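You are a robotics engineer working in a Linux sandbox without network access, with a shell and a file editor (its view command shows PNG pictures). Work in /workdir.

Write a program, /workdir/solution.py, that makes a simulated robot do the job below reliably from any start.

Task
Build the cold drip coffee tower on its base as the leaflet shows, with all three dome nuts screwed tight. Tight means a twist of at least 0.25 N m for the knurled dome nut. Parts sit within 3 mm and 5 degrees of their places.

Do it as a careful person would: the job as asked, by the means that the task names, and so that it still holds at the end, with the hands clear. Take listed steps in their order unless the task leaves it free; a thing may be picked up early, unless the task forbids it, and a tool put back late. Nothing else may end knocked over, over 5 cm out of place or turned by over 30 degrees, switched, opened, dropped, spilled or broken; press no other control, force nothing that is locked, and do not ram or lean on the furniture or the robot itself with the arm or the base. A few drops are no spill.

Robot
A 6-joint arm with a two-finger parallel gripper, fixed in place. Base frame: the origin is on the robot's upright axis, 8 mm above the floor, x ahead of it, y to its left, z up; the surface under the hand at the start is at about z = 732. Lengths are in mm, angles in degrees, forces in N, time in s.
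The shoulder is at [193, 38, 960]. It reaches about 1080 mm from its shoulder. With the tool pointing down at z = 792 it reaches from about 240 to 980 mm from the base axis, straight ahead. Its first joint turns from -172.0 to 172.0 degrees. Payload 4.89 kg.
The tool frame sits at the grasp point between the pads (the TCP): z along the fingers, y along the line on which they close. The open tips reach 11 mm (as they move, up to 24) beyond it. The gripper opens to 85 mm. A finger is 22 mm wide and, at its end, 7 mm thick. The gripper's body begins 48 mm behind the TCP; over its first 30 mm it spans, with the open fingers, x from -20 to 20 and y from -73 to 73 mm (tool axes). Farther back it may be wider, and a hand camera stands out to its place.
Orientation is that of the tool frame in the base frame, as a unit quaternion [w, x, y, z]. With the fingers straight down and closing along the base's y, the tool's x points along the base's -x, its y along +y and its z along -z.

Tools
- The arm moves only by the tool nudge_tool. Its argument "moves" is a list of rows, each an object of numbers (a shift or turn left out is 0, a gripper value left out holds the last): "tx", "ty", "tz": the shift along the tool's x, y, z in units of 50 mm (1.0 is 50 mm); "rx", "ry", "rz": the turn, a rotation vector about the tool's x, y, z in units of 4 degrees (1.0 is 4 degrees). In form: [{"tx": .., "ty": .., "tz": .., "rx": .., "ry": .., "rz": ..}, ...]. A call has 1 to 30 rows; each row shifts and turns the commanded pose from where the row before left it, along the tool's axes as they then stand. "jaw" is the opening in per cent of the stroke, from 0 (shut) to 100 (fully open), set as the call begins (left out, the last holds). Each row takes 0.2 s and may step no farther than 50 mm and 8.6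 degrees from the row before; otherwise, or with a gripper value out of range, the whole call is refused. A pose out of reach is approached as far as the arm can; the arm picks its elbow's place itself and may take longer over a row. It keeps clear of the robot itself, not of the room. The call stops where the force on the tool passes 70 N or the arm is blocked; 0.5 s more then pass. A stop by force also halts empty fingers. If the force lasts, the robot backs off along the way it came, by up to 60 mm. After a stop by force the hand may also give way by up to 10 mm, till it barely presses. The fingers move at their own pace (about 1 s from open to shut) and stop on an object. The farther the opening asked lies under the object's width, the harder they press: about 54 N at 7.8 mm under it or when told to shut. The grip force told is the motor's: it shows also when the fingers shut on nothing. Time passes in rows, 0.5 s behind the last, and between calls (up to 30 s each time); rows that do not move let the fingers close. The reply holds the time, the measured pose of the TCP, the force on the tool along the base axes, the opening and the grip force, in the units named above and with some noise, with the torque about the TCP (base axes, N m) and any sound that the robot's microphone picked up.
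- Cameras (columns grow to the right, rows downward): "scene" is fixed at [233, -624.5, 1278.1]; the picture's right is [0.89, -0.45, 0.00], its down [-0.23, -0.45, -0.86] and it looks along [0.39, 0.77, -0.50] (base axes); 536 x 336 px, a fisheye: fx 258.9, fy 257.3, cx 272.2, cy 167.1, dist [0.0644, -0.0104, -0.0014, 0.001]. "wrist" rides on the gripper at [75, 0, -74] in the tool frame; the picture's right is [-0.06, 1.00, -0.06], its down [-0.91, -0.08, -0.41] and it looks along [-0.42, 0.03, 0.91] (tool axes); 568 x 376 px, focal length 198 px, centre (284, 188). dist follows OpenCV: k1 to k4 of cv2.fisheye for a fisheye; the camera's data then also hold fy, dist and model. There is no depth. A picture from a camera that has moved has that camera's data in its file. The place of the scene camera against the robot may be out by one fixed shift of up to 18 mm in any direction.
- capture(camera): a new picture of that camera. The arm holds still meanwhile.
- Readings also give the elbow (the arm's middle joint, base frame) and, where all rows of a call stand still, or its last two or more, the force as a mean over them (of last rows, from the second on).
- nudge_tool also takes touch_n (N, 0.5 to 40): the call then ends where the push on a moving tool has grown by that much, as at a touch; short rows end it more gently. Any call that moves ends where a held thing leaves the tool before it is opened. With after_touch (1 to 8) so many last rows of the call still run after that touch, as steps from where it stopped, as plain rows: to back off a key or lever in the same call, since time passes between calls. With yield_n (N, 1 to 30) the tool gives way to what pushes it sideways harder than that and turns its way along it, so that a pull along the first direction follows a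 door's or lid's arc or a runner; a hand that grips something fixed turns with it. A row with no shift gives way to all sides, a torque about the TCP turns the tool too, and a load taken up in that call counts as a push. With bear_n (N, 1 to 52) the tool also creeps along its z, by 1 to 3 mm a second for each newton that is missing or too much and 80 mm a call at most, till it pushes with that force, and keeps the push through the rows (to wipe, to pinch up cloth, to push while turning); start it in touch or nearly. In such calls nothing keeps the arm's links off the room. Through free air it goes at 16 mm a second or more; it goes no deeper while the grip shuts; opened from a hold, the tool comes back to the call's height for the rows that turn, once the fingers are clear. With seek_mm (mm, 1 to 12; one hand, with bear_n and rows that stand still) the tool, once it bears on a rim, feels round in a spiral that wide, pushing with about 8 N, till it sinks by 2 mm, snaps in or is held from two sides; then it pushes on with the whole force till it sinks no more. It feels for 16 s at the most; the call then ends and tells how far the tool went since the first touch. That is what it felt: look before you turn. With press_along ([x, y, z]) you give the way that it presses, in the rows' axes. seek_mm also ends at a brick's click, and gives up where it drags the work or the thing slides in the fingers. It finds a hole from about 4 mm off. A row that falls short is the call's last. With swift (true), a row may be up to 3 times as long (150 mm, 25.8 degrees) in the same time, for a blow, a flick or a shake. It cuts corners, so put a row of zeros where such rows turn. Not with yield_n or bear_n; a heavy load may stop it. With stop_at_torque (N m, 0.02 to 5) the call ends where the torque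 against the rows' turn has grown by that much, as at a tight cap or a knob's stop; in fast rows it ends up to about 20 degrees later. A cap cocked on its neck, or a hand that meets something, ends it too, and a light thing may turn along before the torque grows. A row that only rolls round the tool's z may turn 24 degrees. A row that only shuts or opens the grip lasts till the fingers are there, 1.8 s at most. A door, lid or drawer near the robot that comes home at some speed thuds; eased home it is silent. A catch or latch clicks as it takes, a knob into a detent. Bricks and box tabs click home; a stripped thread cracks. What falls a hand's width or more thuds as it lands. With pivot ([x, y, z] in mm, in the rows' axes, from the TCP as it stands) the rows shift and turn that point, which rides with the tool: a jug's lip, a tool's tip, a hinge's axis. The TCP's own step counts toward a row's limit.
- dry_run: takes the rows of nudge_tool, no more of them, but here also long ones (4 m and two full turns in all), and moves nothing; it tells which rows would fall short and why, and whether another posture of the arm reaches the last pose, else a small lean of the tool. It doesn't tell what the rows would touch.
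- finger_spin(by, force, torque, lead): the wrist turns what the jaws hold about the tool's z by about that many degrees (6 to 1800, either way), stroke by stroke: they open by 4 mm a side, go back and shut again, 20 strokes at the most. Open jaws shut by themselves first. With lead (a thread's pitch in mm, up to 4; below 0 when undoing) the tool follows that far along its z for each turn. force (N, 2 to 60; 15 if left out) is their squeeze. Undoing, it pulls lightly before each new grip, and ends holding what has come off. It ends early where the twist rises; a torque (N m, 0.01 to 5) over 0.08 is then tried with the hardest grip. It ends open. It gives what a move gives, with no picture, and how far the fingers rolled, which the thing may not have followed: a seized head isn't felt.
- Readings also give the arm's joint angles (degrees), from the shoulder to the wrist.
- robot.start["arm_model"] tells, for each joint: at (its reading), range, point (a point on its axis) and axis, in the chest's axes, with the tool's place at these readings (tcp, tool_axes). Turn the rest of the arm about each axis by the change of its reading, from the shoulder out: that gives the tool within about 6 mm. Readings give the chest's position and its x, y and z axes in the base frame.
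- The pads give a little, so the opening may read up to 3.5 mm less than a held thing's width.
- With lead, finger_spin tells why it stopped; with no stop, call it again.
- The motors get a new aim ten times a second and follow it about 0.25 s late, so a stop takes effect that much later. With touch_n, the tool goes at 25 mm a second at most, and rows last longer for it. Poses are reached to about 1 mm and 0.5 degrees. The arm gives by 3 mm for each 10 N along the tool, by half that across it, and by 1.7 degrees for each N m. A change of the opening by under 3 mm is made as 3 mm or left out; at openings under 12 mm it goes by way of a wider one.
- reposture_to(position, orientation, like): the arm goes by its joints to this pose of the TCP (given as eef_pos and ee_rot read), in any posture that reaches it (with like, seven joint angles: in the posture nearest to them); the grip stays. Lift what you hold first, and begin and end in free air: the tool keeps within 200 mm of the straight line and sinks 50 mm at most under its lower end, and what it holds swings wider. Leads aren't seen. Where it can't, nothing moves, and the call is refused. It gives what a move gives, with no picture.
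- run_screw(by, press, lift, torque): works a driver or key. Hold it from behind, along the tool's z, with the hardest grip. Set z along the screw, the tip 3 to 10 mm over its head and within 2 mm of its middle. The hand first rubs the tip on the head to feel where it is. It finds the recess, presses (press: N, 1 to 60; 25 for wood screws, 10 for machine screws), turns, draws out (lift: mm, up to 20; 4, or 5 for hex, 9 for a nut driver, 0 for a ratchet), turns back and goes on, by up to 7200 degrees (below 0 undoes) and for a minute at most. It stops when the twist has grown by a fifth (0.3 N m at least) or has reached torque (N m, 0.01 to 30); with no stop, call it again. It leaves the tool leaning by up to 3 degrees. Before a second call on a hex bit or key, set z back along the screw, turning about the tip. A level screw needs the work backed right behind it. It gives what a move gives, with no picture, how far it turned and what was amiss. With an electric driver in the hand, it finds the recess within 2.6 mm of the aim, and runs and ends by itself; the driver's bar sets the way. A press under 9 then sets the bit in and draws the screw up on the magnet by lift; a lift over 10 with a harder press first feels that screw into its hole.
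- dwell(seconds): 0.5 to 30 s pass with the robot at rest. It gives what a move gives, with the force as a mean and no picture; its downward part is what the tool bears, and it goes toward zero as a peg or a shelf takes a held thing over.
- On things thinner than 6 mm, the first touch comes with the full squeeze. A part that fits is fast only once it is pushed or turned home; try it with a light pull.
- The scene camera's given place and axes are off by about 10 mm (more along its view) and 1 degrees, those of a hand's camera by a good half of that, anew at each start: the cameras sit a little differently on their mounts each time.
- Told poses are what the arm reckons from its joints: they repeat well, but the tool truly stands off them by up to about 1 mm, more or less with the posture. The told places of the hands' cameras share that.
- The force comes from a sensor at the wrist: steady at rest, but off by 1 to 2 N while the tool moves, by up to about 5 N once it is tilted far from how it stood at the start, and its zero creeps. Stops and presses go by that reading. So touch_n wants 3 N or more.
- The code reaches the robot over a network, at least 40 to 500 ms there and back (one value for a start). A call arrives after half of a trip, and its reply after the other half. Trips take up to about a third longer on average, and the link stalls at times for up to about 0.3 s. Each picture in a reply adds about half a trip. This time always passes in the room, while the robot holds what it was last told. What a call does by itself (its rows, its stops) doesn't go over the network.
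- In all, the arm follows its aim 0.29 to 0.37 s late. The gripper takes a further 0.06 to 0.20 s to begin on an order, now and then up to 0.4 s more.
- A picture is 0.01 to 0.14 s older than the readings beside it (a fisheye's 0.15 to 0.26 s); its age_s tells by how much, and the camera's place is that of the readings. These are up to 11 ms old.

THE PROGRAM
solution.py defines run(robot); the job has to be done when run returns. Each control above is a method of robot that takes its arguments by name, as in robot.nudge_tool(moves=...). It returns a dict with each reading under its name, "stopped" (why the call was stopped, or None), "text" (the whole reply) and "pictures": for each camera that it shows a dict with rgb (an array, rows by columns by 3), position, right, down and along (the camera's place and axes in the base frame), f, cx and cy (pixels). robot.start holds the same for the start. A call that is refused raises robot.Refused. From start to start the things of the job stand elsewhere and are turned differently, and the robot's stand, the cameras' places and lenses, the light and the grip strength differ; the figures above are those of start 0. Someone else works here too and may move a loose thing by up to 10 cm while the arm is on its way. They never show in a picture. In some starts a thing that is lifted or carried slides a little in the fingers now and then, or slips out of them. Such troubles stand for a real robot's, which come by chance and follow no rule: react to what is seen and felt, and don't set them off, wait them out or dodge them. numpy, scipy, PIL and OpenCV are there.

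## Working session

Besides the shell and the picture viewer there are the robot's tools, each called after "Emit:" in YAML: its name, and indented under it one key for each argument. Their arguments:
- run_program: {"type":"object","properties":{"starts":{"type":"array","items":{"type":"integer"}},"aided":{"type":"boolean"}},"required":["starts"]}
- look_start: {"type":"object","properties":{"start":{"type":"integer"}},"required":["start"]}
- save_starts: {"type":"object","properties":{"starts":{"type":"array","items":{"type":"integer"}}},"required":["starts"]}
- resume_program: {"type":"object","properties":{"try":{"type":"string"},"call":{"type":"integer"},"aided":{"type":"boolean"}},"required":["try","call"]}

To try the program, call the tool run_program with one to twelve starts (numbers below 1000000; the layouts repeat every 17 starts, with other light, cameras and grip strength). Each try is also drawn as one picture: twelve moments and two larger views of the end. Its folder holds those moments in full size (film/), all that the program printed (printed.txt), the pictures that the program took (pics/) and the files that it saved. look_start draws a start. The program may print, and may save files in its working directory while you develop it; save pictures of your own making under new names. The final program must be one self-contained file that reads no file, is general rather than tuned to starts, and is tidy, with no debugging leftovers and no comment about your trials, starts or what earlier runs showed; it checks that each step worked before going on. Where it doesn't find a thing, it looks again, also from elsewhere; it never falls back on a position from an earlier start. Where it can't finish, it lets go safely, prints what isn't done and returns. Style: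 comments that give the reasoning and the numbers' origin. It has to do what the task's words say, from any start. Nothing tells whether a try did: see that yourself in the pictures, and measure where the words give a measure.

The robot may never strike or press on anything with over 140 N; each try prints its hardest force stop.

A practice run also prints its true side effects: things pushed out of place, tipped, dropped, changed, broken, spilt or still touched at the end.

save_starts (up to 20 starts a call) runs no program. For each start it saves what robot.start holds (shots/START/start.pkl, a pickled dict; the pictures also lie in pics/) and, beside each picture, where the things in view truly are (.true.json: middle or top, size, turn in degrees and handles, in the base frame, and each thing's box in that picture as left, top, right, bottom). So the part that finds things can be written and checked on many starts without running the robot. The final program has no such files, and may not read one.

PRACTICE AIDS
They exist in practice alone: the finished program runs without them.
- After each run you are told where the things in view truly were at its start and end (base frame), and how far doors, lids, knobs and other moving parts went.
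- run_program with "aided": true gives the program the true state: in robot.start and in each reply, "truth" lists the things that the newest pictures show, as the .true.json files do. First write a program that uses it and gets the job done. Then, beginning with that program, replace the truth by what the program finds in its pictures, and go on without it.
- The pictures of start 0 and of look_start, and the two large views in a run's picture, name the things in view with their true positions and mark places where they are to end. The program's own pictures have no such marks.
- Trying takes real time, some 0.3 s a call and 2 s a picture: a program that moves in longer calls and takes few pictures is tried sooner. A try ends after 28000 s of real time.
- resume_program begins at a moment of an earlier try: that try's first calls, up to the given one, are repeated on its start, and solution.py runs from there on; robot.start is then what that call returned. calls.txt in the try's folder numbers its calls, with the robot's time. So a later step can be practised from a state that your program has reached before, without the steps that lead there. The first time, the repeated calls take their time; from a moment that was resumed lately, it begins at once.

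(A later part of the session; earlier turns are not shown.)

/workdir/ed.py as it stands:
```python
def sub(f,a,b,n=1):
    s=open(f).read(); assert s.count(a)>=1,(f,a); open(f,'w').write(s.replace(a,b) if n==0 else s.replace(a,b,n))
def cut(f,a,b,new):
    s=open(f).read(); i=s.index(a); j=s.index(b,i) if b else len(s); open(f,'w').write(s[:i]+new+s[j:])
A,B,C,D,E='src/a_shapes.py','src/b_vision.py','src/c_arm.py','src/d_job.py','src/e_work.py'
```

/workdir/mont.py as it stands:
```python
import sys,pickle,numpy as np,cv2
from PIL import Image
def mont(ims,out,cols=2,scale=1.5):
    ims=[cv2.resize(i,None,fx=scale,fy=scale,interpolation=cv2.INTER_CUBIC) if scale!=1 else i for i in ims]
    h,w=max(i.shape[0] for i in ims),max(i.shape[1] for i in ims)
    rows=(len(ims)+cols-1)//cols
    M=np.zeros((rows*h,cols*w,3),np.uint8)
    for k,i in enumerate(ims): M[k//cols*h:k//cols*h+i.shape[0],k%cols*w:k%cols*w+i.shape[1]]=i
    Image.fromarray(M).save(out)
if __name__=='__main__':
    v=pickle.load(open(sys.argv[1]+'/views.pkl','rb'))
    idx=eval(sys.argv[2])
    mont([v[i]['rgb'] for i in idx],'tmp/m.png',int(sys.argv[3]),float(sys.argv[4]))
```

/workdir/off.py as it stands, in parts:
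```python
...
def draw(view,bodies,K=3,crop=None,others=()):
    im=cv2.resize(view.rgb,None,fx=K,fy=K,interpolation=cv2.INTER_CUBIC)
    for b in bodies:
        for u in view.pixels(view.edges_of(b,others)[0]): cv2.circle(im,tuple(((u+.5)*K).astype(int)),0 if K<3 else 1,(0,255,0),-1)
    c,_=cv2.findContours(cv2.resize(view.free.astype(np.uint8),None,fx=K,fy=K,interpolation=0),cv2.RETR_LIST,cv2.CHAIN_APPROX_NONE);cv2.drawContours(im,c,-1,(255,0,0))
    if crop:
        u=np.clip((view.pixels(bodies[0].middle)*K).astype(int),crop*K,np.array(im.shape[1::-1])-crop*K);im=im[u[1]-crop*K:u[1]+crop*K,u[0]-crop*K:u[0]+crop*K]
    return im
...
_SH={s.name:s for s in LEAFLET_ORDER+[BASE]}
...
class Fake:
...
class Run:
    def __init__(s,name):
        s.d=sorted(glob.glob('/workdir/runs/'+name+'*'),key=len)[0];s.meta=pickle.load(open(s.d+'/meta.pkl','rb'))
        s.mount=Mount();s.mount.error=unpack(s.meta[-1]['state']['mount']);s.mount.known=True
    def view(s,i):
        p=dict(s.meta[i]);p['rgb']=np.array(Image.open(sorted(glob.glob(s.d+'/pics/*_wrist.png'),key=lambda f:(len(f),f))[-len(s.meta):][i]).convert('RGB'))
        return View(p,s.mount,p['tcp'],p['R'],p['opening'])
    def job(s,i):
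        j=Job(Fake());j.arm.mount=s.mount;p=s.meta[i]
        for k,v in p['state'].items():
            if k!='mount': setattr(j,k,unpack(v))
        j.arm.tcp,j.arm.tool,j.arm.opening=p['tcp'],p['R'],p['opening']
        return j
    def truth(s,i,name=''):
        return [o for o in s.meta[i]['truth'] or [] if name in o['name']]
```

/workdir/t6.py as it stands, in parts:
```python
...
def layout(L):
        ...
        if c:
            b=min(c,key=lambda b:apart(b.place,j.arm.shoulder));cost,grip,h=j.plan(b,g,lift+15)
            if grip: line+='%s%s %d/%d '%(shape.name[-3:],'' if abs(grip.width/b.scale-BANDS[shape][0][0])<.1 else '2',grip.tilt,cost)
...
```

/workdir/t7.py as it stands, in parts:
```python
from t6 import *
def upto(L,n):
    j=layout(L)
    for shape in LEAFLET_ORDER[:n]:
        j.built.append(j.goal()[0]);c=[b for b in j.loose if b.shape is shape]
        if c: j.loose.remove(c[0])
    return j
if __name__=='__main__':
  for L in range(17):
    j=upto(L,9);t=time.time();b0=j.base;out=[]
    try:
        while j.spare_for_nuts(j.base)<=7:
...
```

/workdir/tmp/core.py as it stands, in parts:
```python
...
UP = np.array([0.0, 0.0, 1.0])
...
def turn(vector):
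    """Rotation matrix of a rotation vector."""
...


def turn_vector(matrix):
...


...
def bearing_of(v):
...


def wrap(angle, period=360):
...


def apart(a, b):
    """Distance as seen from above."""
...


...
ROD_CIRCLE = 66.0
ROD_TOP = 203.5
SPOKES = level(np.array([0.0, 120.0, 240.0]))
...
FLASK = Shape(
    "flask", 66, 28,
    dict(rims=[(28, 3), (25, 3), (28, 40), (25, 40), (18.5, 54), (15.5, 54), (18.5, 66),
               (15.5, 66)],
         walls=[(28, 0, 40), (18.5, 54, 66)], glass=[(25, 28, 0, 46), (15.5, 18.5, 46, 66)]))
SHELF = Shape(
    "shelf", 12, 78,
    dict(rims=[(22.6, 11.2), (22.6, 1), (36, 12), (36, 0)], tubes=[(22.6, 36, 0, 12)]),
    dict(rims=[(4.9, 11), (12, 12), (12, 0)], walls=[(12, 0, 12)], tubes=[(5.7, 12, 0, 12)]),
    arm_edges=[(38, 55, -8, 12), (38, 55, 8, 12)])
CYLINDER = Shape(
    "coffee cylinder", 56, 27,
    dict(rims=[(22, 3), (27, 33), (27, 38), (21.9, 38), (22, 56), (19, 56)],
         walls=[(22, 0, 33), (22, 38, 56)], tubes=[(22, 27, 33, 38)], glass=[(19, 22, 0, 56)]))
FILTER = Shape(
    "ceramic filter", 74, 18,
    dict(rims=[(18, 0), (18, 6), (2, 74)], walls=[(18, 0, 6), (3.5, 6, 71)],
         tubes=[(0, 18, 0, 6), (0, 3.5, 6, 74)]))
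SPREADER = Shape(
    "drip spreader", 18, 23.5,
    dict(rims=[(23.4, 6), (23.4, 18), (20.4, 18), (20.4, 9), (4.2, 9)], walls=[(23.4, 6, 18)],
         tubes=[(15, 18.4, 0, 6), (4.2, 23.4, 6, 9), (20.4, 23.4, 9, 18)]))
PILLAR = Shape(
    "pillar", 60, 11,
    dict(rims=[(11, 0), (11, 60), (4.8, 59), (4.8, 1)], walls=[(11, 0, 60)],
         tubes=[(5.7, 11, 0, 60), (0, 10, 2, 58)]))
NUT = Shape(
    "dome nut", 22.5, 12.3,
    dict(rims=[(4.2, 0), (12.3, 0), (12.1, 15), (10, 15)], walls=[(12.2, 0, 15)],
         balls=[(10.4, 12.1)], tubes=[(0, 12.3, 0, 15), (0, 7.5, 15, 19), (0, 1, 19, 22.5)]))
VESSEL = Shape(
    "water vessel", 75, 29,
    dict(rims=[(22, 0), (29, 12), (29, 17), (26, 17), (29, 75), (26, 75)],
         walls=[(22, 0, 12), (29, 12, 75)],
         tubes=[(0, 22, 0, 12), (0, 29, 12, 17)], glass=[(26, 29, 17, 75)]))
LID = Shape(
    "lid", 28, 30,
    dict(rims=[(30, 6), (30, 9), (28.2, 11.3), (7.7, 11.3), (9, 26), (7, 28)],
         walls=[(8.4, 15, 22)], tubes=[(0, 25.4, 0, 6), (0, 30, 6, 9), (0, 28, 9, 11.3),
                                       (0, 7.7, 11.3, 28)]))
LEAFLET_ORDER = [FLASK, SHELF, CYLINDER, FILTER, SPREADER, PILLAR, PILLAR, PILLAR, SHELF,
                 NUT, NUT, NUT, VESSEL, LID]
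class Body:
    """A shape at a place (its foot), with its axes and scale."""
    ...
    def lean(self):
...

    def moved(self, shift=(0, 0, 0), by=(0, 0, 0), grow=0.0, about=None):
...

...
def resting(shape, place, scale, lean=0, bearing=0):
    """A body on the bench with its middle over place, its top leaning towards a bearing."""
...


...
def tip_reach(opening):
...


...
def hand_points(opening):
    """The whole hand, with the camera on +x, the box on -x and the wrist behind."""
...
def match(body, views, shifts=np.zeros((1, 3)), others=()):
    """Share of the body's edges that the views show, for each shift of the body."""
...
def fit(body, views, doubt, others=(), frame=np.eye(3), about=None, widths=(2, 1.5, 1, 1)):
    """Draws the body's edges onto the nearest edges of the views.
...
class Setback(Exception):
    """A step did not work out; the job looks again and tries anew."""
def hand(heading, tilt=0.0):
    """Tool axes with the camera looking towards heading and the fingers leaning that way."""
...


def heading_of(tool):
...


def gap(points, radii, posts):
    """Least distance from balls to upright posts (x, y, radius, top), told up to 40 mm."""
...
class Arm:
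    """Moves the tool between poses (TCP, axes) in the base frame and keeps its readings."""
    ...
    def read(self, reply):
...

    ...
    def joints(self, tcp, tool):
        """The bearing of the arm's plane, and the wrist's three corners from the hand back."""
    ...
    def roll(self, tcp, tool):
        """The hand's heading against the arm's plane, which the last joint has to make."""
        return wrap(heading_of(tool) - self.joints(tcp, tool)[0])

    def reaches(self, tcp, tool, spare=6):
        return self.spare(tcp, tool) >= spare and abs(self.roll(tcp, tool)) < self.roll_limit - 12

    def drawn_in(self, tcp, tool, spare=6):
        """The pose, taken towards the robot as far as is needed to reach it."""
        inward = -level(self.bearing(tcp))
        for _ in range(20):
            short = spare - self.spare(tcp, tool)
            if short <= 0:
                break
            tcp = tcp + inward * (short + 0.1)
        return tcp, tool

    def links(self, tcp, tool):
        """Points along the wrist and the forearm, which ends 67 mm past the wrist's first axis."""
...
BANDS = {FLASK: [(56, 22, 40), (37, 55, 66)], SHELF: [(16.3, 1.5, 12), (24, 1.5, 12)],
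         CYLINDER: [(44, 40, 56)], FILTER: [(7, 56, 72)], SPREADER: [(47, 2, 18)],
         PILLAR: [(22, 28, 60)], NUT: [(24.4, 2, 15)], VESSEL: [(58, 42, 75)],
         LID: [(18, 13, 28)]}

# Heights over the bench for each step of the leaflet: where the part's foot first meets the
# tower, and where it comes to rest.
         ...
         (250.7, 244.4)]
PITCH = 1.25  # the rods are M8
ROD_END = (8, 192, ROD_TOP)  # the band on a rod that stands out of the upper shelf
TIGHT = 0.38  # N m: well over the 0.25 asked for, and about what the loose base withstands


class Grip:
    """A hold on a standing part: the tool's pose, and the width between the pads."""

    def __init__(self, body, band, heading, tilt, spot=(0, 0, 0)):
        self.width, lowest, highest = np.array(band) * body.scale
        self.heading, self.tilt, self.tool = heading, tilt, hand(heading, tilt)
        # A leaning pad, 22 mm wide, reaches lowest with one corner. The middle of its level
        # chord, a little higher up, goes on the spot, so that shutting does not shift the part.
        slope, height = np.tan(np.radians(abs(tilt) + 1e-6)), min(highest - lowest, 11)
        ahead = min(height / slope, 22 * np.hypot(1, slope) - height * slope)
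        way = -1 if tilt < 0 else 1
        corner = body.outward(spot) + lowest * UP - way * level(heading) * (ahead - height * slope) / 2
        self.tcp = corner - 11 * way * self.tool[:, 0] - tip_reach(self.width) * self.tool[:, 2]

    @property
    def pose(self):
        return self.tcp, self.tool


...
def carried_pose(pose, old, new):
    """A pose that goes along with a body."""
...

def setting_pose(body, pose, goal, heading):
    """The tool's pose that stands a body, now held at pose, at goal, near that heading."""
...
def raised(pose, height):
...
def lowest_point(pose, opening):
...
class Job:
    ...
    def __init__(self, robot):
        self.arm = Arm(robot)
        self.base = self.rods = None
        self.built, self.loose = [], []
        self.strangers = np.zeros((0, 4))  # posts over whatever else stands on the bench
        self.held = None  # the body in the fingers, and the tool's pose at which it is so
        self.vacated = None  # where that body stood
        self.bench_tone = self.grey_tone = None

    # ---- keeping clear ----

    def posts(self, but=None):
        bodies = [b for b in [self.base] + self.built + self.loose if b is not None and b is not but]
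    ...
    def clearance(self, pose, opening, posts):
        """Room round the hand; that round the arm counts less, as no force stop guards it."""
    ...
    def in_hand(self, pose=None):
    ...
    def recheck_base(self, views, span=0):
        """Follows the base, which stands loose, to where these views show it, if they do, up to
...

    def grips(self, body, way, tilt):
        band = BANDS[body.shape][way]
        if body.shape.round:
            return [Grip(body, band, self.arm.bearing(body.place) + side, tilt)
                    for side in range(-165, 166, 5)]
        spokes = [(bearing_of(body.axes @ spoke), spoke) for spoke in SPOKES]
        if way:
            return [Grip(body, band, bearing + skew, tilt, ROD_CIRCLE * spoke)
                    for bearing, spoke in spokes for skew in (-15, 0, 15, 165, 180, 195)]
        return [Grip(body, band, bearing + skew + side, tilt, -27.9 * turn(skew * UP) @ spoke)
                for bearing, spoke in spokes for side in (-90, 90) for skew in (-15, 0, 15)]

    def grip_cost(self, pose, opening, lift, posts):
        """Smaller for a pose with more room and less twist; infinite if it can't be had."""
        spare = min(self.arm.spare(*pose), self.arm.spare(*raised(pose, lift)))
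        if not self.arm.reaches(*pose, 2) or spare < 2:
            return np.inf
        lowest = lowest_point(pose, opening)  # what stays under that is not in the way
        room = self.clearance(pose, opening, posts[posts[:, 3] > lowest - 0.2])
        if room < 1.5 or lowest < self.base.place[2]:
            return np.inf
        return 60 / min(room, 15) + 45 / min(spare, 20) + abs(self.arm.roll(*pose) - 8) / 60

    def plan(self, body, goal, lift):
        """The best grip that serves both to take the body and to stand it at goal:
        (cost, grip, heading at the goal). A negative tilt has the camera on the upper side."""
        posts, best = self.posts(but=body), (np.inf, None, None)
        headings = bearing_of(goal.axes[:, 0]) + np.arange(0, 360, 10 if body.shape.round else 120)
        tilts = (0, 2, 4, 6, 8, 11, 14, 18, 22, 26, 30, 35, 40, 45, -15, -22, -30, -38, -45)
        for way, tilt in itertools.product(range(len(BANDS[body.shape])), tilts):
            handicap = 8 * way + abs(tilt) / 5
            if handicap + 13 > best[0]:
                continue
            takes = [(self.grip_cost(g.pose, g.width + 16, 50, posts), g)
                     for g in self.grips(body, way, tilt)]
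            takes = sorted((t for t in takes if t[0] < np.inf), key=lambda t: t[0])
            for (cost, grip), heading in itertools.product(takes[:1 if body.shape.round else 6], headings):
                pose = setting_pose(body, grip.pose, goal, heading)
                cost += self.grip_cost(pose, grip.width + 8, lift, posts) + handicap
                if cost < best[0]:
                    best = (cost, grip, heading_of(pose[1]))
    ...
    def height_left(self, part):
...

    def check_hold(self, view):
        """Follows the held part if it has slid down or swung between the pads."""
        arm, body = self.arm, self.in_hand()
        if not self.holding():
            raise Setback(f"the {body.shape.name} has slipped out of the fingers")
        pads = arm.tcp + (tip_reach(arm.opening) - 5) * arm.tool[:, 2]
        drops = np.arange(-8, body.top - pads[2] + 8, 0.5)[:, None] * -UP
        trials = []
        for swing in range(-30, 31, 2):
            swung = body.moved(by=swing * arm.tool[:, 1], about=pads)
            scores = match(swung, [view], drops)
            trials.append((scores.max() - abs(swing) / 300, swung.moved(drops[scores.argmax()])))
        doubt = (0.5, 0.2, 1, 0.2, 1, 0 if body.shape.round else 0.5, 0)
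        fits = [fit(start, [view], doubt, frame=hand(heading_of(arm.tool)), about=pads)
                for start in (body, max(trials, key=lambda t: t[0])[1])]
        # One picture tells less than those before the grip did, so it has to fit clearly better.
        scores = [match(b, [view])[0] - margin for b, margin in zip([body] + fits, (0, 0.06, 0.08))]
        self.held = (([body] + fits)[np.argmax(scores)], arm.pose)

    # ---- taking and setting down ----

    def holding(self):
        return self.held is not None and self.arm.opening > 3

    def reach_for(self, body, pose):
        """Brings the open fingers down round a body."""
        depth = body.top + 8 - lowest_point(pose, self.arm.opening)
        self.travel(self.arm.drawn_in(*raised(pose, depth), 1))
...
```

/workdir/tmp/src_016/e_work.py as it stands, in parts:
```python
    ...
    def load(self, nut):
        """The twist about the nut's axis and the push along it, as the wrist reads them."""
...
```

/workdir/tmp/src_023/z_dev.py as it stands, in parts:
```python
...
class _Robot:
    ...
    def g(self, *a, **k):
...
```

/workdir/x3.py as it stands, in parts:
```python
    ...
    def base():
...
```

```bash
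cd /workdir && python3 -c "
from off import *
m=Fake.start['arm_model']
for k in m: print(k,m[k])
a=Arm(Fake());print(a.upper,a.fore,a.wrist,a.hand,a.sideways)
"; grep -h CLOSE runs/027_*/log.txt | cut -c1-200; grep -h "VIEWS" runs/027_*/log.txt
```

```text
at [-74.04, -6.32, 0.0, 116.81, 110.48, 90.02, -74.04]
range [[-170.0, 170.0], [-95.0, 112.0], [0.0, 0.0], [2.0, 164.0], [-66.0, 273.0], [-170.0, 170.0], [-175.0, 175.0]]
point [[60.0, 0.0, 0.0], [192.7, 37.9, 0.0], [192.7, 37.9, 0.0], [53.9, 46.9, 422.4], [154.8, -306.1, 285.2], [276.9, -271.2, 285.2], [304.4, -367.3, 185.2]]
axis [[0.0, 0.0, 1.0], [0.9615, 0.2749, 0.0], [0.0, 0.0, 0.0], [0.9615, 0.2749, 0.0], [-0.9615, -0.2749, 0.0], [-0.2749, 0.9615, 0.0002], [-0.0004, 0.0001, -1.0]]
slides [False, False, False, False, False, False, False]
tcp [304.3, -367.3, 43.1]
tool_axes [[-1.0, 0.0, 0.0004], [0.0, 1.0, 0.0001], [-0.0004, 0.0001, -1.0]]
424.9967351000734 391.94601319113644 99.97990000000001 242.07943 134.01982999999998
[c242 p92 t480] CLOSE {'name': 'drip flask', 'centre': [695.0, -332.0, 770.0], 'size': [52.0, 52.0, 61.0], 'yaw': -40.0, 'tilt': 92, 'foot_top_z': [743.0, 797.0]}
[c246 p94 t488] CLOSE {'name': 'ceramic filter', 'centre': [514.0, -299.0, 755.0], 'size': [33.0, 33.0, 69.0], 'yaw': 11.0, 'tilt': 102, 'foot_top_z': [725.0, 785.0]}
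[c250 p96 t497] CLOSE {'name': 'tower pillar', 'centre': [735.0, 53.0, 754.0], 'size': [19.0, 19.0, 56.0], 'yaw': -99.0, 'tilt': 90, 'foot_top_z': [741.0, 768.0]}
    b=Body(NUT,np.r_[o['centre'][:2],o['foot_top_z'][1]-22],np.eye(3),1);j.close_views(b,a.bearing(b.place),20);_log('CLOSE',o)
[c259 p98 t548] CLOSE {'name': 'drip flask', 'centre': [596.0, -34.0, 766.0], 'size': [54.0, 54.0, 63.0], 'yaw': 15.0, 'tilt': 91, 'foot_top_z': [738.0, 794.0]}
[c263 p100 t557] CLOSE {'name': 'tower shelf', 'centre': [628.0, 166.0, 746.0], 'size': [132.0, 117.0, 11.0], 'yaw': 63.0, 'tilt': 180, 'foot_top_z': [740.0, 751.0]}
[c267 p102 t567] CLOSE {'name': 'coffee cylinder', 'centre': [720.0, -161.0, 767.0], 'size': [51.0, 51.0, 54.0], 'yaw': 116.0, 'tilt': 180, 'foot_top_z': [740.0, 794.0]}
[c271 p104 t576] CLOSE {'name': 'ceramic filter', 'centre': [726.0, -138.0, 750.0], 'size': [34.0, 34.0, 71.0], 'yaw': -103.0, 'tilt': 102, 'foot_top_z': [719.0, 781.0]}
[c275 p106 t585] CLOSE {'name': 'tower pillar', 'centre': [523.0, -14.0, 750.0], 'size': [19.0, 19.0, 57.0], 'yaw': -107.0, 'tilt': 90, 'foot_top_z': [736.0, 763.0]}
[c279 p108 t594] CLOSE {'name': 'tower pillar', 'centre': [621.0, 34.0, 750.0], 'size': [19.0, 19.0, 57.0], 'yaw': 87.0, 'tilt': 90, 'foot_top_z': [736.0, 763.0]}
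[c283 p110 t603] CLOSE {'name': 'tower pillar', 'centre': [795.0, 170.0, 750.0], 'size': [19.0, 19.0, 57.0], 'yaw': -98.0, 'tilt': 90, 'foot_top_z': [740.0, 759.0]}
[c287 p112 t615] CLOSE {'name': 'water vessel', 'centre': [730.0, 34.0, 768.0], 'size': [55.0, 55.0, 72.0], 'yaw': 74.0, 'tilt': 90, 'foot_top_z': [736.0, 800.0]}
[c291 p114 t625] CLOSE {'name': 'knurled dome nut', 'centre': [725.0, -221.0, 751.0], 'size': [23.0, 24.0, 21.0], 'yaw': -171.0, 'tilt': 90, 'foot_top_z': [736.0, 766.0]}
[c219 p81 t436] VIEWS
[c206 p74 t392] VIEWS
[c237 p87 t498] VIEWS
[c249 p87 t454] VIEWS
```

```bash
cd /workdir && cat > e1.py <<'EOF'
from ed import *
# ---- arm: exact last joint
cut(C,'    def reaches(self','    def drawn_in','''    def reaches(self, tcp, tool, spare=6):
        _, last, middle, _ = self.joints(tcp, tool)
        last_joint = bearing_of((middle - last) @ tool)
        return self.spare(tcp, tool) >= spare and abs(last_joint) < self.roll_limit - 10

''')
sub(C,'''"""The hand's heading against the arm's plane, which the last joint has to make."""''','''"""The hand's heading against the arm's plane."""''')
# ---- grips
sub(D,'''ROD_END = (8, 192, ROD_TOP)  # the band on a rod that stands out of the upper shelf
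TIGHT = 0.38  # N m: well over the 0.25 asked for, and about what the loose base withstands
''','''SLEEVE = (18, 60, 85)  # the band on a rod's thick foot, where leaning pads miss the shelf
TIGHT = 0.33  # N m: the 0.25 asked for, and four times the scatter of a reading
''')
sub(D,'''# Heights over the bench for each''','''# How a part can come to rest after a fall: the lean of its axis, its width between the pads,
# and how far from its foot they take it, so that they miss the bench as it is stood up again.
FALLEN = {FLASK: [(90, 56, 25), (180, 56, 25)], SHELF: [],
          CYLINDER: [(81, 54, 35.5), (106, 54, 35.5), (180, 54, 35.5)], FILTER: [(102, 7, 26)],
          SPREADER: [(90, 47, 17.5), (180, 47, 9)], PILLAR: [(90, 22, 30)], NUT: [(90, 24.4, 17.5)],
          VESSEL: [(90, 58, 35), (180, 58, 35)], LID: [(140, 60, 7.5), (180, 60, 7.5)]}

# Heights over the bench for each''')
sub(D,'"""A hold on a standing part: the','"""A hold on a part: the')
sub(D,'''        self.vacated = None  # where that body stood
''','''        self.vacated = None  # where that body stood
        self.first_views, self.first_found = [], []  # the bench as it was before the work began
        self.rejected = []  # what was taken for a part, but did not bear a close look
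        self.bite = 5  # how far under a nut's width the jaws are set
        self.doubts = []
''')
cut(D,'    def grips(self',None,'''    def grips(self, body, way, tilt):
        band = BANDS[body.shape][way]
        if body.lean > 45:
            _, width, z = min(FALLEN[body.shape], key=lambda rest: abs(rest[0] - body.lean))
            return [Grip(body, (width, -7, 7), bearing_of(body.axes[:, 1]) + side, tilt, z * UP)
                    for side in (-90, 90)]
        if body.shape.round:
            return [Grip(body, band, self.arm.bearing(body.place) + side, tilt)
                    for side in range(-165, 166, 5)]
        spokes = [(bearing_of(body.axes @ spoke), spoke) for spoke in SPOKES]
        if way:
            return [Grip(body, band, bearing + skew, tilt, ROD_CIRCLE * spoke)
                    for bearing, spoke in spokes for skew in (-15, 0, 15, 165, 180, 195)]
        return [Grip(body, band, bearing + skew + side, tilt, -27.9 * turn(skew * UP) @ spoke)
                for bearing, spoke in spokes for side in (-90, 90) for skew in (-15, 0, 15)]

    def grip_cost(self, pose, opening, lift, posts):
        """Smaller for a pose with more room and less twist; infinite if it can't be had."""
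        arm, bench, lowest = self.arm, self.base.place[2], lowest_point(pose, opening)
        if lowest < bench or pose[1][2, 2] > -np.cos(np.radians(72)):
            return np.inf
        spare = min(arm.spare(*pose), arm.spare(*raised(pose, lift)))
        if spare < 2 or not arm.reaches(*pose, 2) or arm.links(*pose)[:, 2].min() < bench + 70:
            return np.inf
        room = self.clearance(pose, opening, posts[posts[:, 3] > lowest - 0.2])
        if room < 1.5:
            return np.inf
        return 60 / min(room, 15) + 45 / min(spare, 20) + abs(arm.roll(*pose) - 8) / 60

    def takes(self, body, way, tilt, posts):
        """The grips of one kind that can be had, with their costs, the best first."""
        takes = [(self.grip_cost(g.pose, g.width + 16, 50, posts), g) for g in self.grips(body, way, tilt)]
        return sorted((t for t in takes if t[0] < np.inf), key=lambda t: t[0])

    def plan(self, body, goals, lift):
        """The best grip that serves both to take the body and to set it down as one of the
        goals: (cost, grip, the hand's heading there)."""
        posts, best = self.posts(but=body), (np.inf, None, None)
        for way, tilt in itertools.product(range(len(BANDS[body.shape])), TILTS):
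            # Leaning pads meet the shelf's ring with their corners, and it rolls between them.
            handicap = 8 * way + abs(tilt) / (1.4 if body.shape is SHELF and not way else 5)
            if handicap + 13 > best[0]:
                continue
            takes = self.takes(body, way, tilt, posts)[:1 if body.shape.round and body.lean < 45 else 6]
            for (cost, grip), goal in itertools.product(takes, goals):
                pose = carried_pose(grip.pose, body, goal)
                cost += self.grip_cost(pose, grip.width + 8, lift, posts) + handicap
                if cost < best[0]:
                    best = (cost, grip, heading_of(pose[1]))
        return best

    def free_places(self, body, lean):
        """The body at that lean, turned every way, wherever the bench surely has room for it:
        where it is, and where a part no smaller has been taken from."""
        shape, posts = body.shape, self.posts(but=body)
        spots = [body.middle] + [b.place for b in self.first_found if b.shape.radius >= shape.radius]
        goals = [resting(shape, np.r_[spot[:2], self.base.place[2]], body.scale, lean, bearing)
                 for spot in spots for bearing in range(0, 360, 15)]
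        return [g for g in goals if gap(g.posts()[:, :3] * [1, 1, 0], g.posts()[:, 2], posts) > 12]

''')
sub(D,'''PITCH = 1.25''','''# How far the fingers may lean; a negative tilt has the camera on the upper side.
TILTS = (0, 2, 4, 6, 8, 11, 14, 18, 22, 26, 30, 35, 40, 45, -15, -22, -30, -38, -45, -52, -60)
PITCH = 1.25''')
EOF
python3 e1.py && sed -i 's/cost,grip,h=j.plan(b,g,lift+15)/cost,grip,h=j.plan(b,[g.moved(by=a*UP) for a in range(0,360,10 if shape.round else 120)],lift+12)/' t6.py && python3 t6.py
```

```text
0 D872 y-39 ask 2/18 elf 0/12 der 0/13 ter 0/12 der 0/19 lar 14/16 lar 6/15 lar 30/20 elf2 -52/45 nut 11/16 nut 4/14 nut 0/13 sel 2/13 lid 6/13  5
1 D777 y55 ask 4/21 elf 0/12 der 2/13 ter 0/13 der 0/19 lar 0/14 lar 0/14 lar 0/14 elf2 0/23 nut 0/14 nut 0/13 nut 0/13 sel 0/12 lid 0/12  5
2 D844 y-36 ask 2/18 elf 0/13 der 2/13 ter 0/12 der 8/21 lar 11/16 lar 2/14 lar 0/14 elf 0/15 nut 8/14 nut 0/13 nut 0/13 sel 0/12 lid 2/12  5
3 D808 y-52 ask 2/19 elf 0/12 der 2/13 ter 0/12 der 0/19 lar 0/14 lar 0/14 lar 0/14 elf2 8/24 nut 0/14 nut 0/13 nut 8/22 sel 0/12 lid 0/12  6
4 D903 y-50 ask 2/18 elf 4/17 der 4/14 ter 8/14 der 6/20 lar 18/18 lar 18/17 lar 0/14 elf2 0/21 nut 18/16 nut 14/16 nut 0/13 sel 11/14 lid 11/15  7
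5 D772 y-46 ask 2/17 elf 0/13 der 2/13 ter 0/12 der 0/19 lar 0/14 lar 0/14 lar 0/14 elf2 45/33 nut 0/14 nut 0/13 nut 0/13 sel 0/12 lid 0/12  5
6 D849 y43 ask 2/18 elf 0/13 der 0/13 ter 0/12 der 0/20 lar 11/16 lar 4/15 lar 0/14 elf2 11/26 nut 8/14 nut 2/13 nut 0/13 sel 14/15 lid 2/13  6
7 D757 y-15 ask 2/25 elf 0/12 der 8/14 ter 0/12 der 0/20 lar 0/14 lar 0/14 lar 0/14 elf 11/21 nut 0/13 nut 0/13 nut 4/14 sel 0/12 lid 0/12  7
8 D772 y-3 ask 2/16 elf 0/13 der 0/12 ter 0/12 der 0/19 lar 0/14 lar 0/14 lar 0/14 elf 4/19 nut 0/13 nut 0/13 nut 0/13 sel 0/12 lid 0/12  4
9 D744 y51 ask 0/16 elf 0/15 der 0/12 ter 0/12 der 0/19 lar 0/14 lar 0/14 lar 0/14 elf2 30/28 nut 0/13 nut 0/13 nut 0/13 sel 0/12 lid 0/12  4
10 D785 y20 ask 2/19 elf 0/12 der 0/13 ter 0/12 der 0/19 lar 0/14 lar 0/14 lar 0/14 elf 0/13 nut 0/13 nut 0/13 nut 0/13 sel 0/12 lid 0/12  5
11 D918 y-3 ask 2/22 elf 14/26 der 14/16 ter 11/15 der 11/23 lar 30/20 lar 8/16 lar 6/15 elf2 18/26 nut 26/18 nut 6/14 sel 14/15 lid 18/16  9
12 D866 y-32 ask 4/23 elf 0/12 der 6/14 ter 0/12 der 11/22 lar 11/17 lar 2/14 lar 0/14 elf2 8/43 nut 11/15 nut 0/14 nut 0/14 sel 0/13 lid 4/13  7
13 D711 y-8 ask 2/17 elf 0/13 der 0/14 ter 0/12 der 0/19 lar 0/14 lar 0/14 lar 0/15 elf 0/13 nut 0/13 nut 0/13 nut 0/13 sel 0/12 lid 0/12  5
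14 D803 y-16 ask 2/21 elf 0/13 der 0/14 ter 0/12 der 0/19 lar 2/15 lar 0/14 lar 0/14 elf2 40/32 nut 0/13 nut 0/13 nut 0/13 sel 0/12 lid 0/12  6
15 D898 y11 ask 0/14 elf 0/17 der 6/14 ter 8/14 der 6/20 lar 26/18 lar 6/15 lar 2/15 elf2 18/25 nut 22/18 nut 4/14 **dome nut** sel 11/14 lid 14/15  7
16 D923 y8 ask 2/26 elf 11/23 der 14/16 ter 11/15 der 8/22 lar 30/19 lar 11/16 lar 6/15 elf2 30/28 nut 26/18 nut 8/14 nut 4/14 sel 14/15 lid 18/16  9
```

```bash
cd /workdir && cat > t12.py <<'EOF'
from t7 import *
for L in (0,12,5,14):
    j=layout(L);S=sorted([b for b in j.loose if b.shape is SHELF],key=lambda b:apart(b.place,j.arm.shoulder));b=S[1]
    print(L,'base',j.base.place,'k%.2f'%j.base.scale,'shelf',b.place)
    for n in (1,8):
        while len(j.built)<n:
            sh=LEAFLET_ORDER[len(j.built)];j.built.append(j.goal()[0]);c=[x for x in j.loose if x.shape is sh and x is not b]
            if c: j.loose.remove(c[0])
        g,lift=j.goal();G=[g.moved(by=a*UP) for a in (0,120,240)]
        c,grip,h=j.plan(b,G,lift+12);posts=j.posts(but=b)
        if grip:
          p2=setting_pose(b,grip.pose,g,h)
          print('  n',n,'cost %.0f'%c,'w%.0f t%d h%d'%(grip.width,grip.tilt,grip.heading),*['| hand %.0f links %.0f spare %.0f roll %.0f'%(gap(p[0]+hand_points(round(grip.width+16))@p[1].T,0,posts[posts[:,3]>lowest_point(p,30)]),gap(j.arm.links(*p),50,posts),j.arm.spare(*p),j.arm.roll(*p)) for p in (grip.pose,p2)])
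        print('     takes',[(w,t,round(x[0][0])) for w in (0,1) for t in TILTS for x in [j.takes(b,w,t,posts)] if x])
EOF
python3 t12.py
```

```text
0 base [ 920. -145.  732.] k0.99 shelf [1117.06   58.13  732.  ]
  n 1 cost 45 w24 t45 h323 | hand 24 links 40 spare 3 roll -42 | hand 16 links 40 spare 242 roll 58
     takes [(0, 45, 17), (1, 45, 20), (1, -45, 22), (1, -52, 19)]
  n 8 cost 45 w24 t-52 h143 | hand 40 links 34 spare 4 roll 137 | hand 16 links 40 spare 248 roll -121
     takes [(0, 45, 18), (1, 45, 20), (1, -45, 22), (1, -52, 18)]
12 base [ 919. -112.  738.] k0.92 shelf [1055.06   47.21  738.  ]
     takes [(0, 35, 19), (0, 40, 10), (0, 45, 15), (0, -38, 12), (0, -45, 9), (0, -52, 9), (1, 8, 13), (1, 11, 27)]
  n 8 cost 44 w22 t8 h20 | hand 3 links 15 spare 13 roll 30 | hand 15 links 40 spare 122 roll 25
     takes [(0, 35, 19), (0, 40, 10), (0, 45, 8), (0, -38, 12), (0, -45, 9), (0, -52, 9), (1, 8, 26), (1, 11, 27)]
5 base [830. -62. 749.] k1.03 shelf [1060.22   61.58  749.  ]
  n 1 cost 34 w25 t40 h319 | hand 11 links 11 spare 73 roll -46 | hand 16 links 40 spare 367 roll 14
     takes [(0, -60, 23), (1, 40, 11), (1, 45, 11), (1, -38, 18), (1, -45, 8), (1, -52, 8)]
  n 8 cost 33 w25 t45 h319 | hand 40 links 14 spare 77 roll -46 | hand 16 links 40 spare 369 roll 15
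     takes [(1, 40, 28), (1, 45, 9), (1, -45, 10), (1, -52, 8)]
14 base [ 850. -146.  735.] k0.98 shelf [1110.24   46.22  735.  ]
  n 1 cost 33 w23 t35 h326 | hand 25 links 40 spare 9 roll -37 | hand 16 links 40 spare 177 roll -66
     takes [(1, 35, 10), (1, 40, 9), (1, -38, 10), (1, -45, 8), (1, -52, 23)]
  n 8 cost 32 w23 t40 h326 | hand 40 links 40 spare 16 roll -37 | hand 16 links 40 spare 172 roll -67
     takes [(1, 35, 10), (1, 40, 8), (1, 45, 7), (1, -38, 10), (1, -45, 8), (1, -52, 8)]
```

```bash
cd /workdir && cat > t13.py <<'EOF'
from t7 import *
for f in sorted(glob.glob('shots/*/pics/000_scene.true.json')):
    s=int(f.split('/')[1]);T=json.load(open(f))['things'];S=[o for o in T if o['name']=='tower shelf']
    print(s,'k%.2f'%(S[0]['size'][0]/138.4),T[0]['foot_top_z'][0],[(o['centre'][:2],o['yaw']) for o in S] if s%17==0 else '',end=' | ')
print()
for k,z in ((0.91,727),(0.91,745),(1.0,732),(1.08,732)):
    j=layout(0);b=sorted([b for b in j.loose if b.shape is SHELF],key=lambda b:apart(b.place,j.arm.shoulder))[1]
    b.scale=k;b.place[2]=j.base.place[2]=z;out=[]
    for t in (35,40,45,48,-45,-52,-60,-68):
      for sp in SPOKES:
        a=bearing_of(b.axes@sp)
        for sk in range(-30,31,5):
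          for fl in (0,180):
            for w,g in ((1,Grip(b,BANDS[SHELF][1],a+sk+fl,t,66*sp)),(0,Grip(b,BANDS[SHELF][0],a+sk+fl+90,t,-27.9*turn(sk*UP)@sp))):
                if j.arm.reaches(*g.pose,-20) and lowest_point(g.pose,40)>z: out.append((round(j.arm.spare(*g.pose)),w,t,sk,round(wrap(g.heading)),round(j.arm.links(*g.pose)[:,2].min()-z)))
    print(k,z,b.axes[:2,0],[max(o for o in out if abs(o[3])<=m and o[1]==w) for w in (0,1) for m in (15,20,25)])
EOF
python3 t13.py
```

```text
0 k0.99 732.0 [([1107.0, 71.0], 38.0), ([909.0, 152.0], -104.0)] | 1 k0.97 742.0  | 10 k0.95 740.0  | 11 k1.02 741.0  | 12 k0.92 738.0  | 13 k1.00 742.0  | 14 k0.98 735.0  | 15 k1.08 737.0  | 16 k1.00 733.0  | 17 k0.99 732.0 [([1107.0, 71.0], 38.0), ([909.0, 152.0], -104.0)] | 1701 k0.97 742.0  | 18 k0.97 742.0  | 2 k1.03 742.0  | 25 k1.04 740.0  | 3 k0.98 737.0  | 35 k0.97 742.0  | 4 k1.02 733.0  | 5 k1.03 749.0  | 500003 k1.00 733.0  | 6 k1.00 744.0  | 7 k0.92 745.0  | 8 k1.04 740.0  | 9 k1.07 744.0  | 
0.91 727 [-0.62  0.79] [(7, 0, 48, 15, -7, 105), (12, 0, 48, 20, -2, 104), (16, 0, 48, 25, 3, 103), (1, 1, 48, 15, -37, 119), (11, 1, -52, 20, 148, 93), (20, 1, -52, 25, 153, 88)]
0.91 745 [-0.62  0.79] [(10, 0, 48, 15, -7, 105), (15, 0, 48, 20, -2, 104), (19, 0, 48, 25, 3, 103), (4, 1, -52, 15, 143, 99), (14, 1, -52, 20, 148, 93), (23, 1, -52, 25, 153, 89)]
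1.0 732 [-0.62  0.79] [(7, 0, 48, 15, -7, 106), (13, 0, 48, 20, -2, 104), (17, 0, 48, 25, 3, 103), (4, 1, 48, 15, -37, 118), (14, 1, 48, 20, -32, 112), (23, 1, -52, 25, 153, 88)]
1.08 732 [-0.62  0.79] [(7, 0, 48, 15, -7, 106), (12, 0, 48, 20, -2, 104), (17, 0, 48, 25, 3, 104), (6, 1, 48, 15, -37, 117), (16, 1, 48, 20, -32, 112), (25, 1, -52, 25, 153, 88)]
```

```bash
cd /workdir && cat > e2.py <<'EOF'
from ed import *
sub(D,'''    def __init__(self, body, band, heading, tilt, spot=(0, 0, 0)):
        self.width, lowest, highest = np.array(band) * body.scale
        self.heading, self.tilt, self.tool = heading, tilt, hand(heading, tilt)''','''    def __init__(self, body, band, heading, tilt, spot=(0, 0, 0), skew=0):
        self.width, lowest, highest = np.array(band) * body.scale
        self.heading, self.tilt, self.skew, self.tool = heading, tilt, skew, hand(heading, tilt)''')
cut(D,'''        spokes = [(bearing_of(body.axes @ spoke)''','''    def grip_cost''','''        # The shelf is taken by its ring between two arms, or by an eye along its arm; at more
        # than 22 degrees askew, a pad would meet an arm.
        grips = []
        for spoke, skew, side in itertools.product(SPOKES, (0, -8, 8, -15, 15, -22, 22), (0, 180)):
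            heading = bearing_of(body.axes @ spoke) + skew + side + (0 if way else 90)
            spot = ROD_CIRCLE * spoke if way else -27.9 * turn(skew * UP) @ spoke
            grips.append(Grip(body, band, heading, tilt, spot, skew))
        return grips

''')
sub(D,'''        takes = [(self.grip_cost(g.pose, g.width + 16, 50, posts), g) for g in self.grips(body, way, tilt)]''','''        takes = [(self.grip_cost(g.pose, g.width + 16, 50, posts) + (g.skew / 15) ** 4, g)
                 for g in self.grips(body, way, tilt)]''')
cut(E,'    def check_hold','    # ---- taking and','''    def check_hold(self, view):
        """Follows the held part if it has slid down, swung or turned between the pads."""
        arm, body = self.arm, self.in_hand()
        if not self.holding():
            raise Setback(f"the {body.shape.name} has slipped out of the fingers")
        pads = arm.tcp + (tip_reach(arm.opening) - 5) * arm.tool[:, 2]
        frame, expected = hand(heading_of(arm.tool)), match(body, [view])[0]
        drops = np.arange(-8, body.top - pads[2] + 8, 0.5)[:, None] * -UP
        turns = [(0, swing, 0) for swing in range(-30, 31, 2)]
        if body.shape is SHELF and expected < 0.6:
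            turns += itertools.product(range(-9, 10, 3), range(-9, 10, 3), range(-12, 13, 2))
        trials = []
        for angles in turns:
            turned = body.moved(by=frame @ angles, about=pads)
            scores = match(turned, [view], drops)
            trials.append((scores.max() - np.linalg.norm(angles) / 300, turned.moved(drops[scores.argmax()])))
        trials.sort(key=lambda trial: -trial[0])
        doubt = (0.5, 0.2, 1, 0.2, 1, 0, 0) if body.shape.round else (1, 0.5, 1, 1, 1, 1, 0)
        fits = [fit(start, [view], doubt, frame=frame, about=pads)
                for start in [body] + [trial[1] for trial in trials[:1 if body.shape.round else 6]]]
        # One picture tells less than those before the grip did, so it has to fit clearly better.
        scores = [expected] + [match(b, [view])[0] - (0.08 if k else 0.06) for k, b in enumerate(fits)]
        self.held = (([body] + fits)[np.argmax(scores)], arm.pose)

''')
EOF
python3 e2.py; cat > t14.py <<'EOF'
from off import *
ims=[]
for name,seqs in (('023_start20',[(93,96),(111,113)]),('023_start29',[(33,36),(58,62)])):
    r=Run(name)
    for a,b in seqs:
        held=None
        for i in range(a,b+1):
            j=r.job(i)
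            if not j.held: continue
            if held: j.held=held
            v=r.view(i);b0=j.in_hand();t=time.time();j.check_hold(v);held=j.held;b1=j.in_hand()
            T=min(r.truth(i,'tower shelf'),key=lambda o:np.linalg.norm(o['centre']-b1.place))
            print(name,i,'m %.2f -> %.2f'%(match(b0,[v])[0],match(b1,[v])[0]),'turn',turn_vector(b1.axes@b0.axes.T)@hand(heading_of(v.tool)),'lean %.1f'%b1.lean,T.get('tilt'),'yaw %.1f'%wrap(bearing_of(b1.axes[:,0])-T['yaw']-90,120),'%.1fs'%(time.time()-t))
            ims.append(draw(v,[b1],2,110))
mont(ims[:12],'tmp/a.png',4,0.8)
EOF
python3 t14.py
```

```text
023_start20 95 m 0.19 -> 0.67 turn [-2.93  5.46  2.65] lean 6.7 7 yaw 0.3 0.9s
023_start20 96 m 0.56 -> 0.63 turn [-0.34  0.24  0.15] lean 21.1 21 yaw -1.1 1.9s
023_start20 112 m 0.24 -> 0.70 turn [-2.71  3.32  1.93] lean 4.5 5 yaw -0.1 0.9s
023_start20 113 m 0.60 -> 0.60 turn [-0. -0.  0.] lean 19.3 19 yaw -3.1 0.1s
023_start29 34 m 0.72 -> 0.72 turn [ 0. -0.  0.] lean 0.2 0 yaw -0.2 0.1s
023_start29 35 m 0.26 -> 0.68 turn [ 0.65  0.33 -4.03] lean 0.5 0 yaw -0.3 1.1s
023_start29 36 m 0.61 -> 0.69 turn [-0.5  -0.33 -0.26] lean 0.2 0 yaw -0.0 0.2s
023_start29 59 m 0.68 -> 0.68 turn [0. 0. 0.] lean 0.0 0 yaw -0.1 0.1s
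023_start29 60 m 0.29 -> 0.68 turn [ 0.13  0.08 -3.42] lean 0.2 0 yaw 0.4 1.0s
023_start29 61 m 0.67 -> 0.67 turn [-0.  0.  0.] lean 0.2 0 yaw 0.4 0.1s
023_start29 62 m 0.67 -> 0.67 turn [-0. -0. -0.] lean 0.1 0 yaw 0.0 0.1s
```

```bash
cd /workdir && cat > t15.py <<'EOF'
from off import *
import re,collections
R=collections.defaultdict(list)
for d in sorted(glob.glob('runs/023_*')):
    r=Run(d[5:]);L=open(d+'/log.txt').read().split('\n')
    for n,l in enumerate(L):
        m=re.match(r'\[c\d+ p(\d+) t\d+\] seen\? (.*?)@\[(.*?)\] lean(\S+)(?: yaw(\S+))?',l)
        if not m: continue
        i=int(m[1]);sh=_SH[m[2]] if 0 else {s.name:s for s in LEAFLET_ORDER}[m[2]];j=r.job(i);tower='on_tower' in L[n+1]
        two=r.meta[i]['call']-r.meta[i-1]['call']<=2 or tower
        if sh is not NUT and not tower: continue
        V=[r.view(i-1),r.view(i)] if two else [r.view(i)]
        b=Body(sh,[float(x) for x in m[3].split()],turn(float(m[5] or 0)*UP),j.base.scale)
        if tower: j.recheck_base(V,110)
        O=[j.base]+j.built
        if sh is NUT:
            b2=fit(b,V,(1,1,.5,0,0,0,0),O);R['nut',tower,two].append(round(float(match(b2,V,others=O)[0]),2))
        if tower and '=> None' not in L[n+1] and len(j.built)<13 and j.height_left(b)<2.2:
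            j.built.append(b);g,lift=j.goal();O=[j.base]+j.built;rises=np.arange(-1,min(lift,30),.5);s=match(g,V,rises[:,None]*UP,O)-.08*(rises>1.5)
            f=fit(g.moved(rises[s.argmax()]*UP),V,(1,1,1,.5,.5,0,0),O);R['absent',g.shape.name].append(round(float(match(f,V,others=O)[0]),2))
for k,v in R.items(): v=sorted(v);print(k,len(v),v[:8],v[-4:])
EOF
python3 t15.py; cat runs/023_*/log.txt | grep 'seen?' | sed 's/.*seen? //; s/@.* m/ /' | sort | awk '{k=$1$2; sub(/[0-9.]+$/,"",k); c[k]++; if(c[k]<=7) s[k]=s[k]" "$NF} END{for(k in s) print k,c[k],s[k]}'
```

```text
('absent', 'shelf') 24 [0.09, 0.1, 0.1, 0.11, 0.11, 0.12, 0.12, 0.12] [0.2, 0.21, 0.22, 0.23]
('absent', 'coffee cylinder') 12 [0.14, 0.17, 0.18, 0.18, 0.21, 0.22, 0.25, 0.25] [0.26, 0.26, 0.27, 0.29]
('absent', 'ceramic filter') 12 [0.13, 0.15, 0.16, 0.16, 0.21, 0.21, 0.21, 0.22] [0.23, 0.23, 0.24, 0.24]
('absent', 'pillar') 36 [0.08, 0.1, 0.11, 0.11, 0.11, 0.13, 0.13, 0.13] [0.25, 0.26, 0.26, 0.29]
('absent', 'dome nut') 34 [0.0, 0.08, 0.11, 0.11, 0.12, 0.12, 0.12, 0.12] [0.24, 0.27, 0.34, 0.42]
('nut', False, True) 36 [0.04, 0.35, 0.36, 0.36, 0.37, 0.38, 0.44, 0.59] [0.84, 0.85, 0.85, 0.86]
('nut', False, False) 30 [0.49, 0.51, 0.54, 0.55, 0.57, 0.59, 0.63, 0.63] [0.7, 0.71, 0.77, 0.79]
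('nut', True, True) 72 [0.11, 0.11, 0.12, 0.13, 0.13, 0.14, 0.14, 0.14] [0.76, 0.76, 0.77, 0.78]
('absent', 'water vessel') 7 [0.1, 0.13, 0.16, 0.17, 0.18, 0.2, 0.22] [0.17, 0.18, 0.2, 0.22]
('absent', 'lid') 7 [0.17, 0.18, 0.2, 0.2, 0.22, 0.23, 0.25] [0.2, 0.22, 0.23, 0.25]
('absent', 'drip spreader') 1 [0.3] [0.3]
ceramicfilter 25  0.43 0.74 0.76 0.76 0.79 0.79 0.80
dripspreader 36  0.59 0.64 0.66 0.67 0.67 0.68 0.70
watervessel 21  0.49 0.49 0.49 0.51 0.52 0.53 0.53
shelf 92  0.13 0.13 0.14 0.15 0.15 0.16 0.16
pillar 108  0.44 0.56 0.57 0.58 0.58 0.59 0.62
flask 36  0.36 0.37 0.39 0.40 0.41 0.41 0.42
lid 21  0.63 0.66 0.67 0.69 0.69 0.70 0.71
coffeecylinder 36  0.57 0.58 0.58 0.59 0.62 0.62 0.63
domenut 138  0.05 0.12 0.13 0.14 0.14 0.15 0.15
```

```bash
cd /workdir && sed -i 's/^for k,v in R.items.*/print(sorted(x for x in R["nut",True,True] if x>0.2), sorted(R["nut",False,True]))/' t15.py && python3 t15.py; grep -h "seen? dome" runs/023_start{20,32}/log.txt | grep -v "err\[ *-\?[01]\." | grep "m0.[345]" | cut -c1-130; cat t5.py | head -40
```

```text
[0.53, 0.53, 0.53, 0.53, 0.54, 0.54, 0.55, 0.56, 0.56, 0.57, 0.58, 0.59, 0.59, 0.59, 0.59, 0.6, 0.6, 0.6, 0.6, 0.6, 0.61, 0.61, 0.61, 0.62, 0.62, 0.63, 0.63, 0.64, 0.64, 0.64, 0.65, 0.65, 0.65, 0.65, 0.66, 0.66, 0.66, 0.67, 0.67, 0.67, 0.68, 0.68, 0.69, 0.69, 0.7, 0.72, 0.72, 0.72, 0.73, 0.73, 0.73, 0.74, 0.74, 0.76, 0.76, 0.77, 0.78] [0.04, 0.35, 0.36, 0.36, 0.37, 0.38, 0.44, 0.59, 0.65, 0.65, 0.69, 0.71, 0.72, 0.73, 0.75, 0.75, 0.76, 0.77, 0.77, 0.78, 0.79, 0.79, 0.79, 0.8, 0.8, 0.8, 0.8, 0.8, 0.81, 0.81, 0.82, 0.82, 0.84, 0.85, 0.85, 0.86]
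[c585 p174 t1312] seen? dome nut@[994.01  -4.7  738.77] lean0.0 err[ 54.  300.3   1.8] tilt0 m0.36
[c614 p187 t1382] seen? dome nut@[994.29  -4.34 738.62] lean0.0 err[ 54.3 300.7   1.6] tilt0 m0.34
[c581 p175 t1219] seen? dome nut@[1007.15  259.45  737.19] lean0.0 err[-54.8 344.4   0.2] tilt0 m0.55
from off import *
exec(open('t4.py').read().split('for d,(err')[0])
PROBE={FLASK:(12,30),LID:(19,11.3),NUT:(6,20),VESSEL:(16,17),CYLINDER:(24.5,38),FILTER:(11,6),SPREADER:(17,9),PILLAR:(8,60),SHELF:(29,12)}
def tones(b,vs,r,z):
    o=[]
    for v in vs:
        u=v.pixels(b.outward(r*level(np.arange(0,360,20.))+z*UP))
        if v.shows(u).all(): o.append(np.log(cv2.remap(v.rgb,u[None].astype(np.float32),None,1)[0]+8.))
    return np.array(o)
rows=[];ims=[]
for d,(err,bp,ba,k) in cal.items():
    V,v=loadviews(d,err);c=Chart(V,bp,540,2.);T={}
    for p in v:
        for o in p['truth']: T[(o['name'],round(o['centre'][0]/8),round(o['centre'][1]/8))]=o
    B=Body(BASE,bp,ba,k);bench=np.median(tones(B,V,100,0),(0,1));plate=np.median(tones(B,V,48,12),(0,1))
    print(d[-3:],np.exp(bench),np.exp(plate),bench-plate)
    for name,shape in list(NAMES.items())[:-1]:
        cs=candidates(c,V,shape,bp[2],k,12);tr=[np.array(o['centre']) -(16.5*k*level(o['yaw']+90.) if shape is SHELF else 0) for o in T.values() if o['name']==name]
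        for b,s,r in cs:
            if apart(b.place,bp)<80 or s<.2: continue
            vs=sorted([v for v in V if v.shows(v.pixels(b.middle))],key=lambda v:np.linalg.norm(v.eye-b.middle))[:8]
            t=tones(b,vs,*PROBE[shape])
            if not len(t): continue
            m=np.median(t,(0,1));ok=min(apart(b.place,x) for x in tr)<5
            off=match(b,vs,5*level(np.arange(0,360,45.))).mean()
            rows.append((shape.name,ok,s,s-off,(m-bench).mean(),(m-plate)[0]-(m-plate)[1],(m-plate)[1]-(m-plate)[2],np.median(t.mean(2).std(1)),(m-bench)[0]-(m-bench)[2]))
            if shape is NUT and s>.55 and len(ims)<24: ims.append(draw(vs[0],[b],4,16)[::1]) ; ims[-1]=cv2.resize(vs[0].rgb,None,fx=1,fy=1)[max(0,int(vs[0].pixels(b.middle)[1])-16):,max(0,int(vs[0].pixels(b.middle)[0])-16):][:32,:32]
pickle.dump(rows,open('tmp/rows.pkl','wb'))
for n in dict.fromkeys(r[0] for r in rows):
    A=np.array([r[2:] for r in rows if r[0]==n and r[1]]);Bd=np.array([r[2:] for r in rows if r[0]==n and not r[1]])
    print(n,'\n  true lo',A.min(0),'\n  true hi',A.max(0));print(Bd[np.argsort(-Bd[:,0]-Bd[:,1])[:(7 if n in('lid','dome nut','flask') else 2)]])
```

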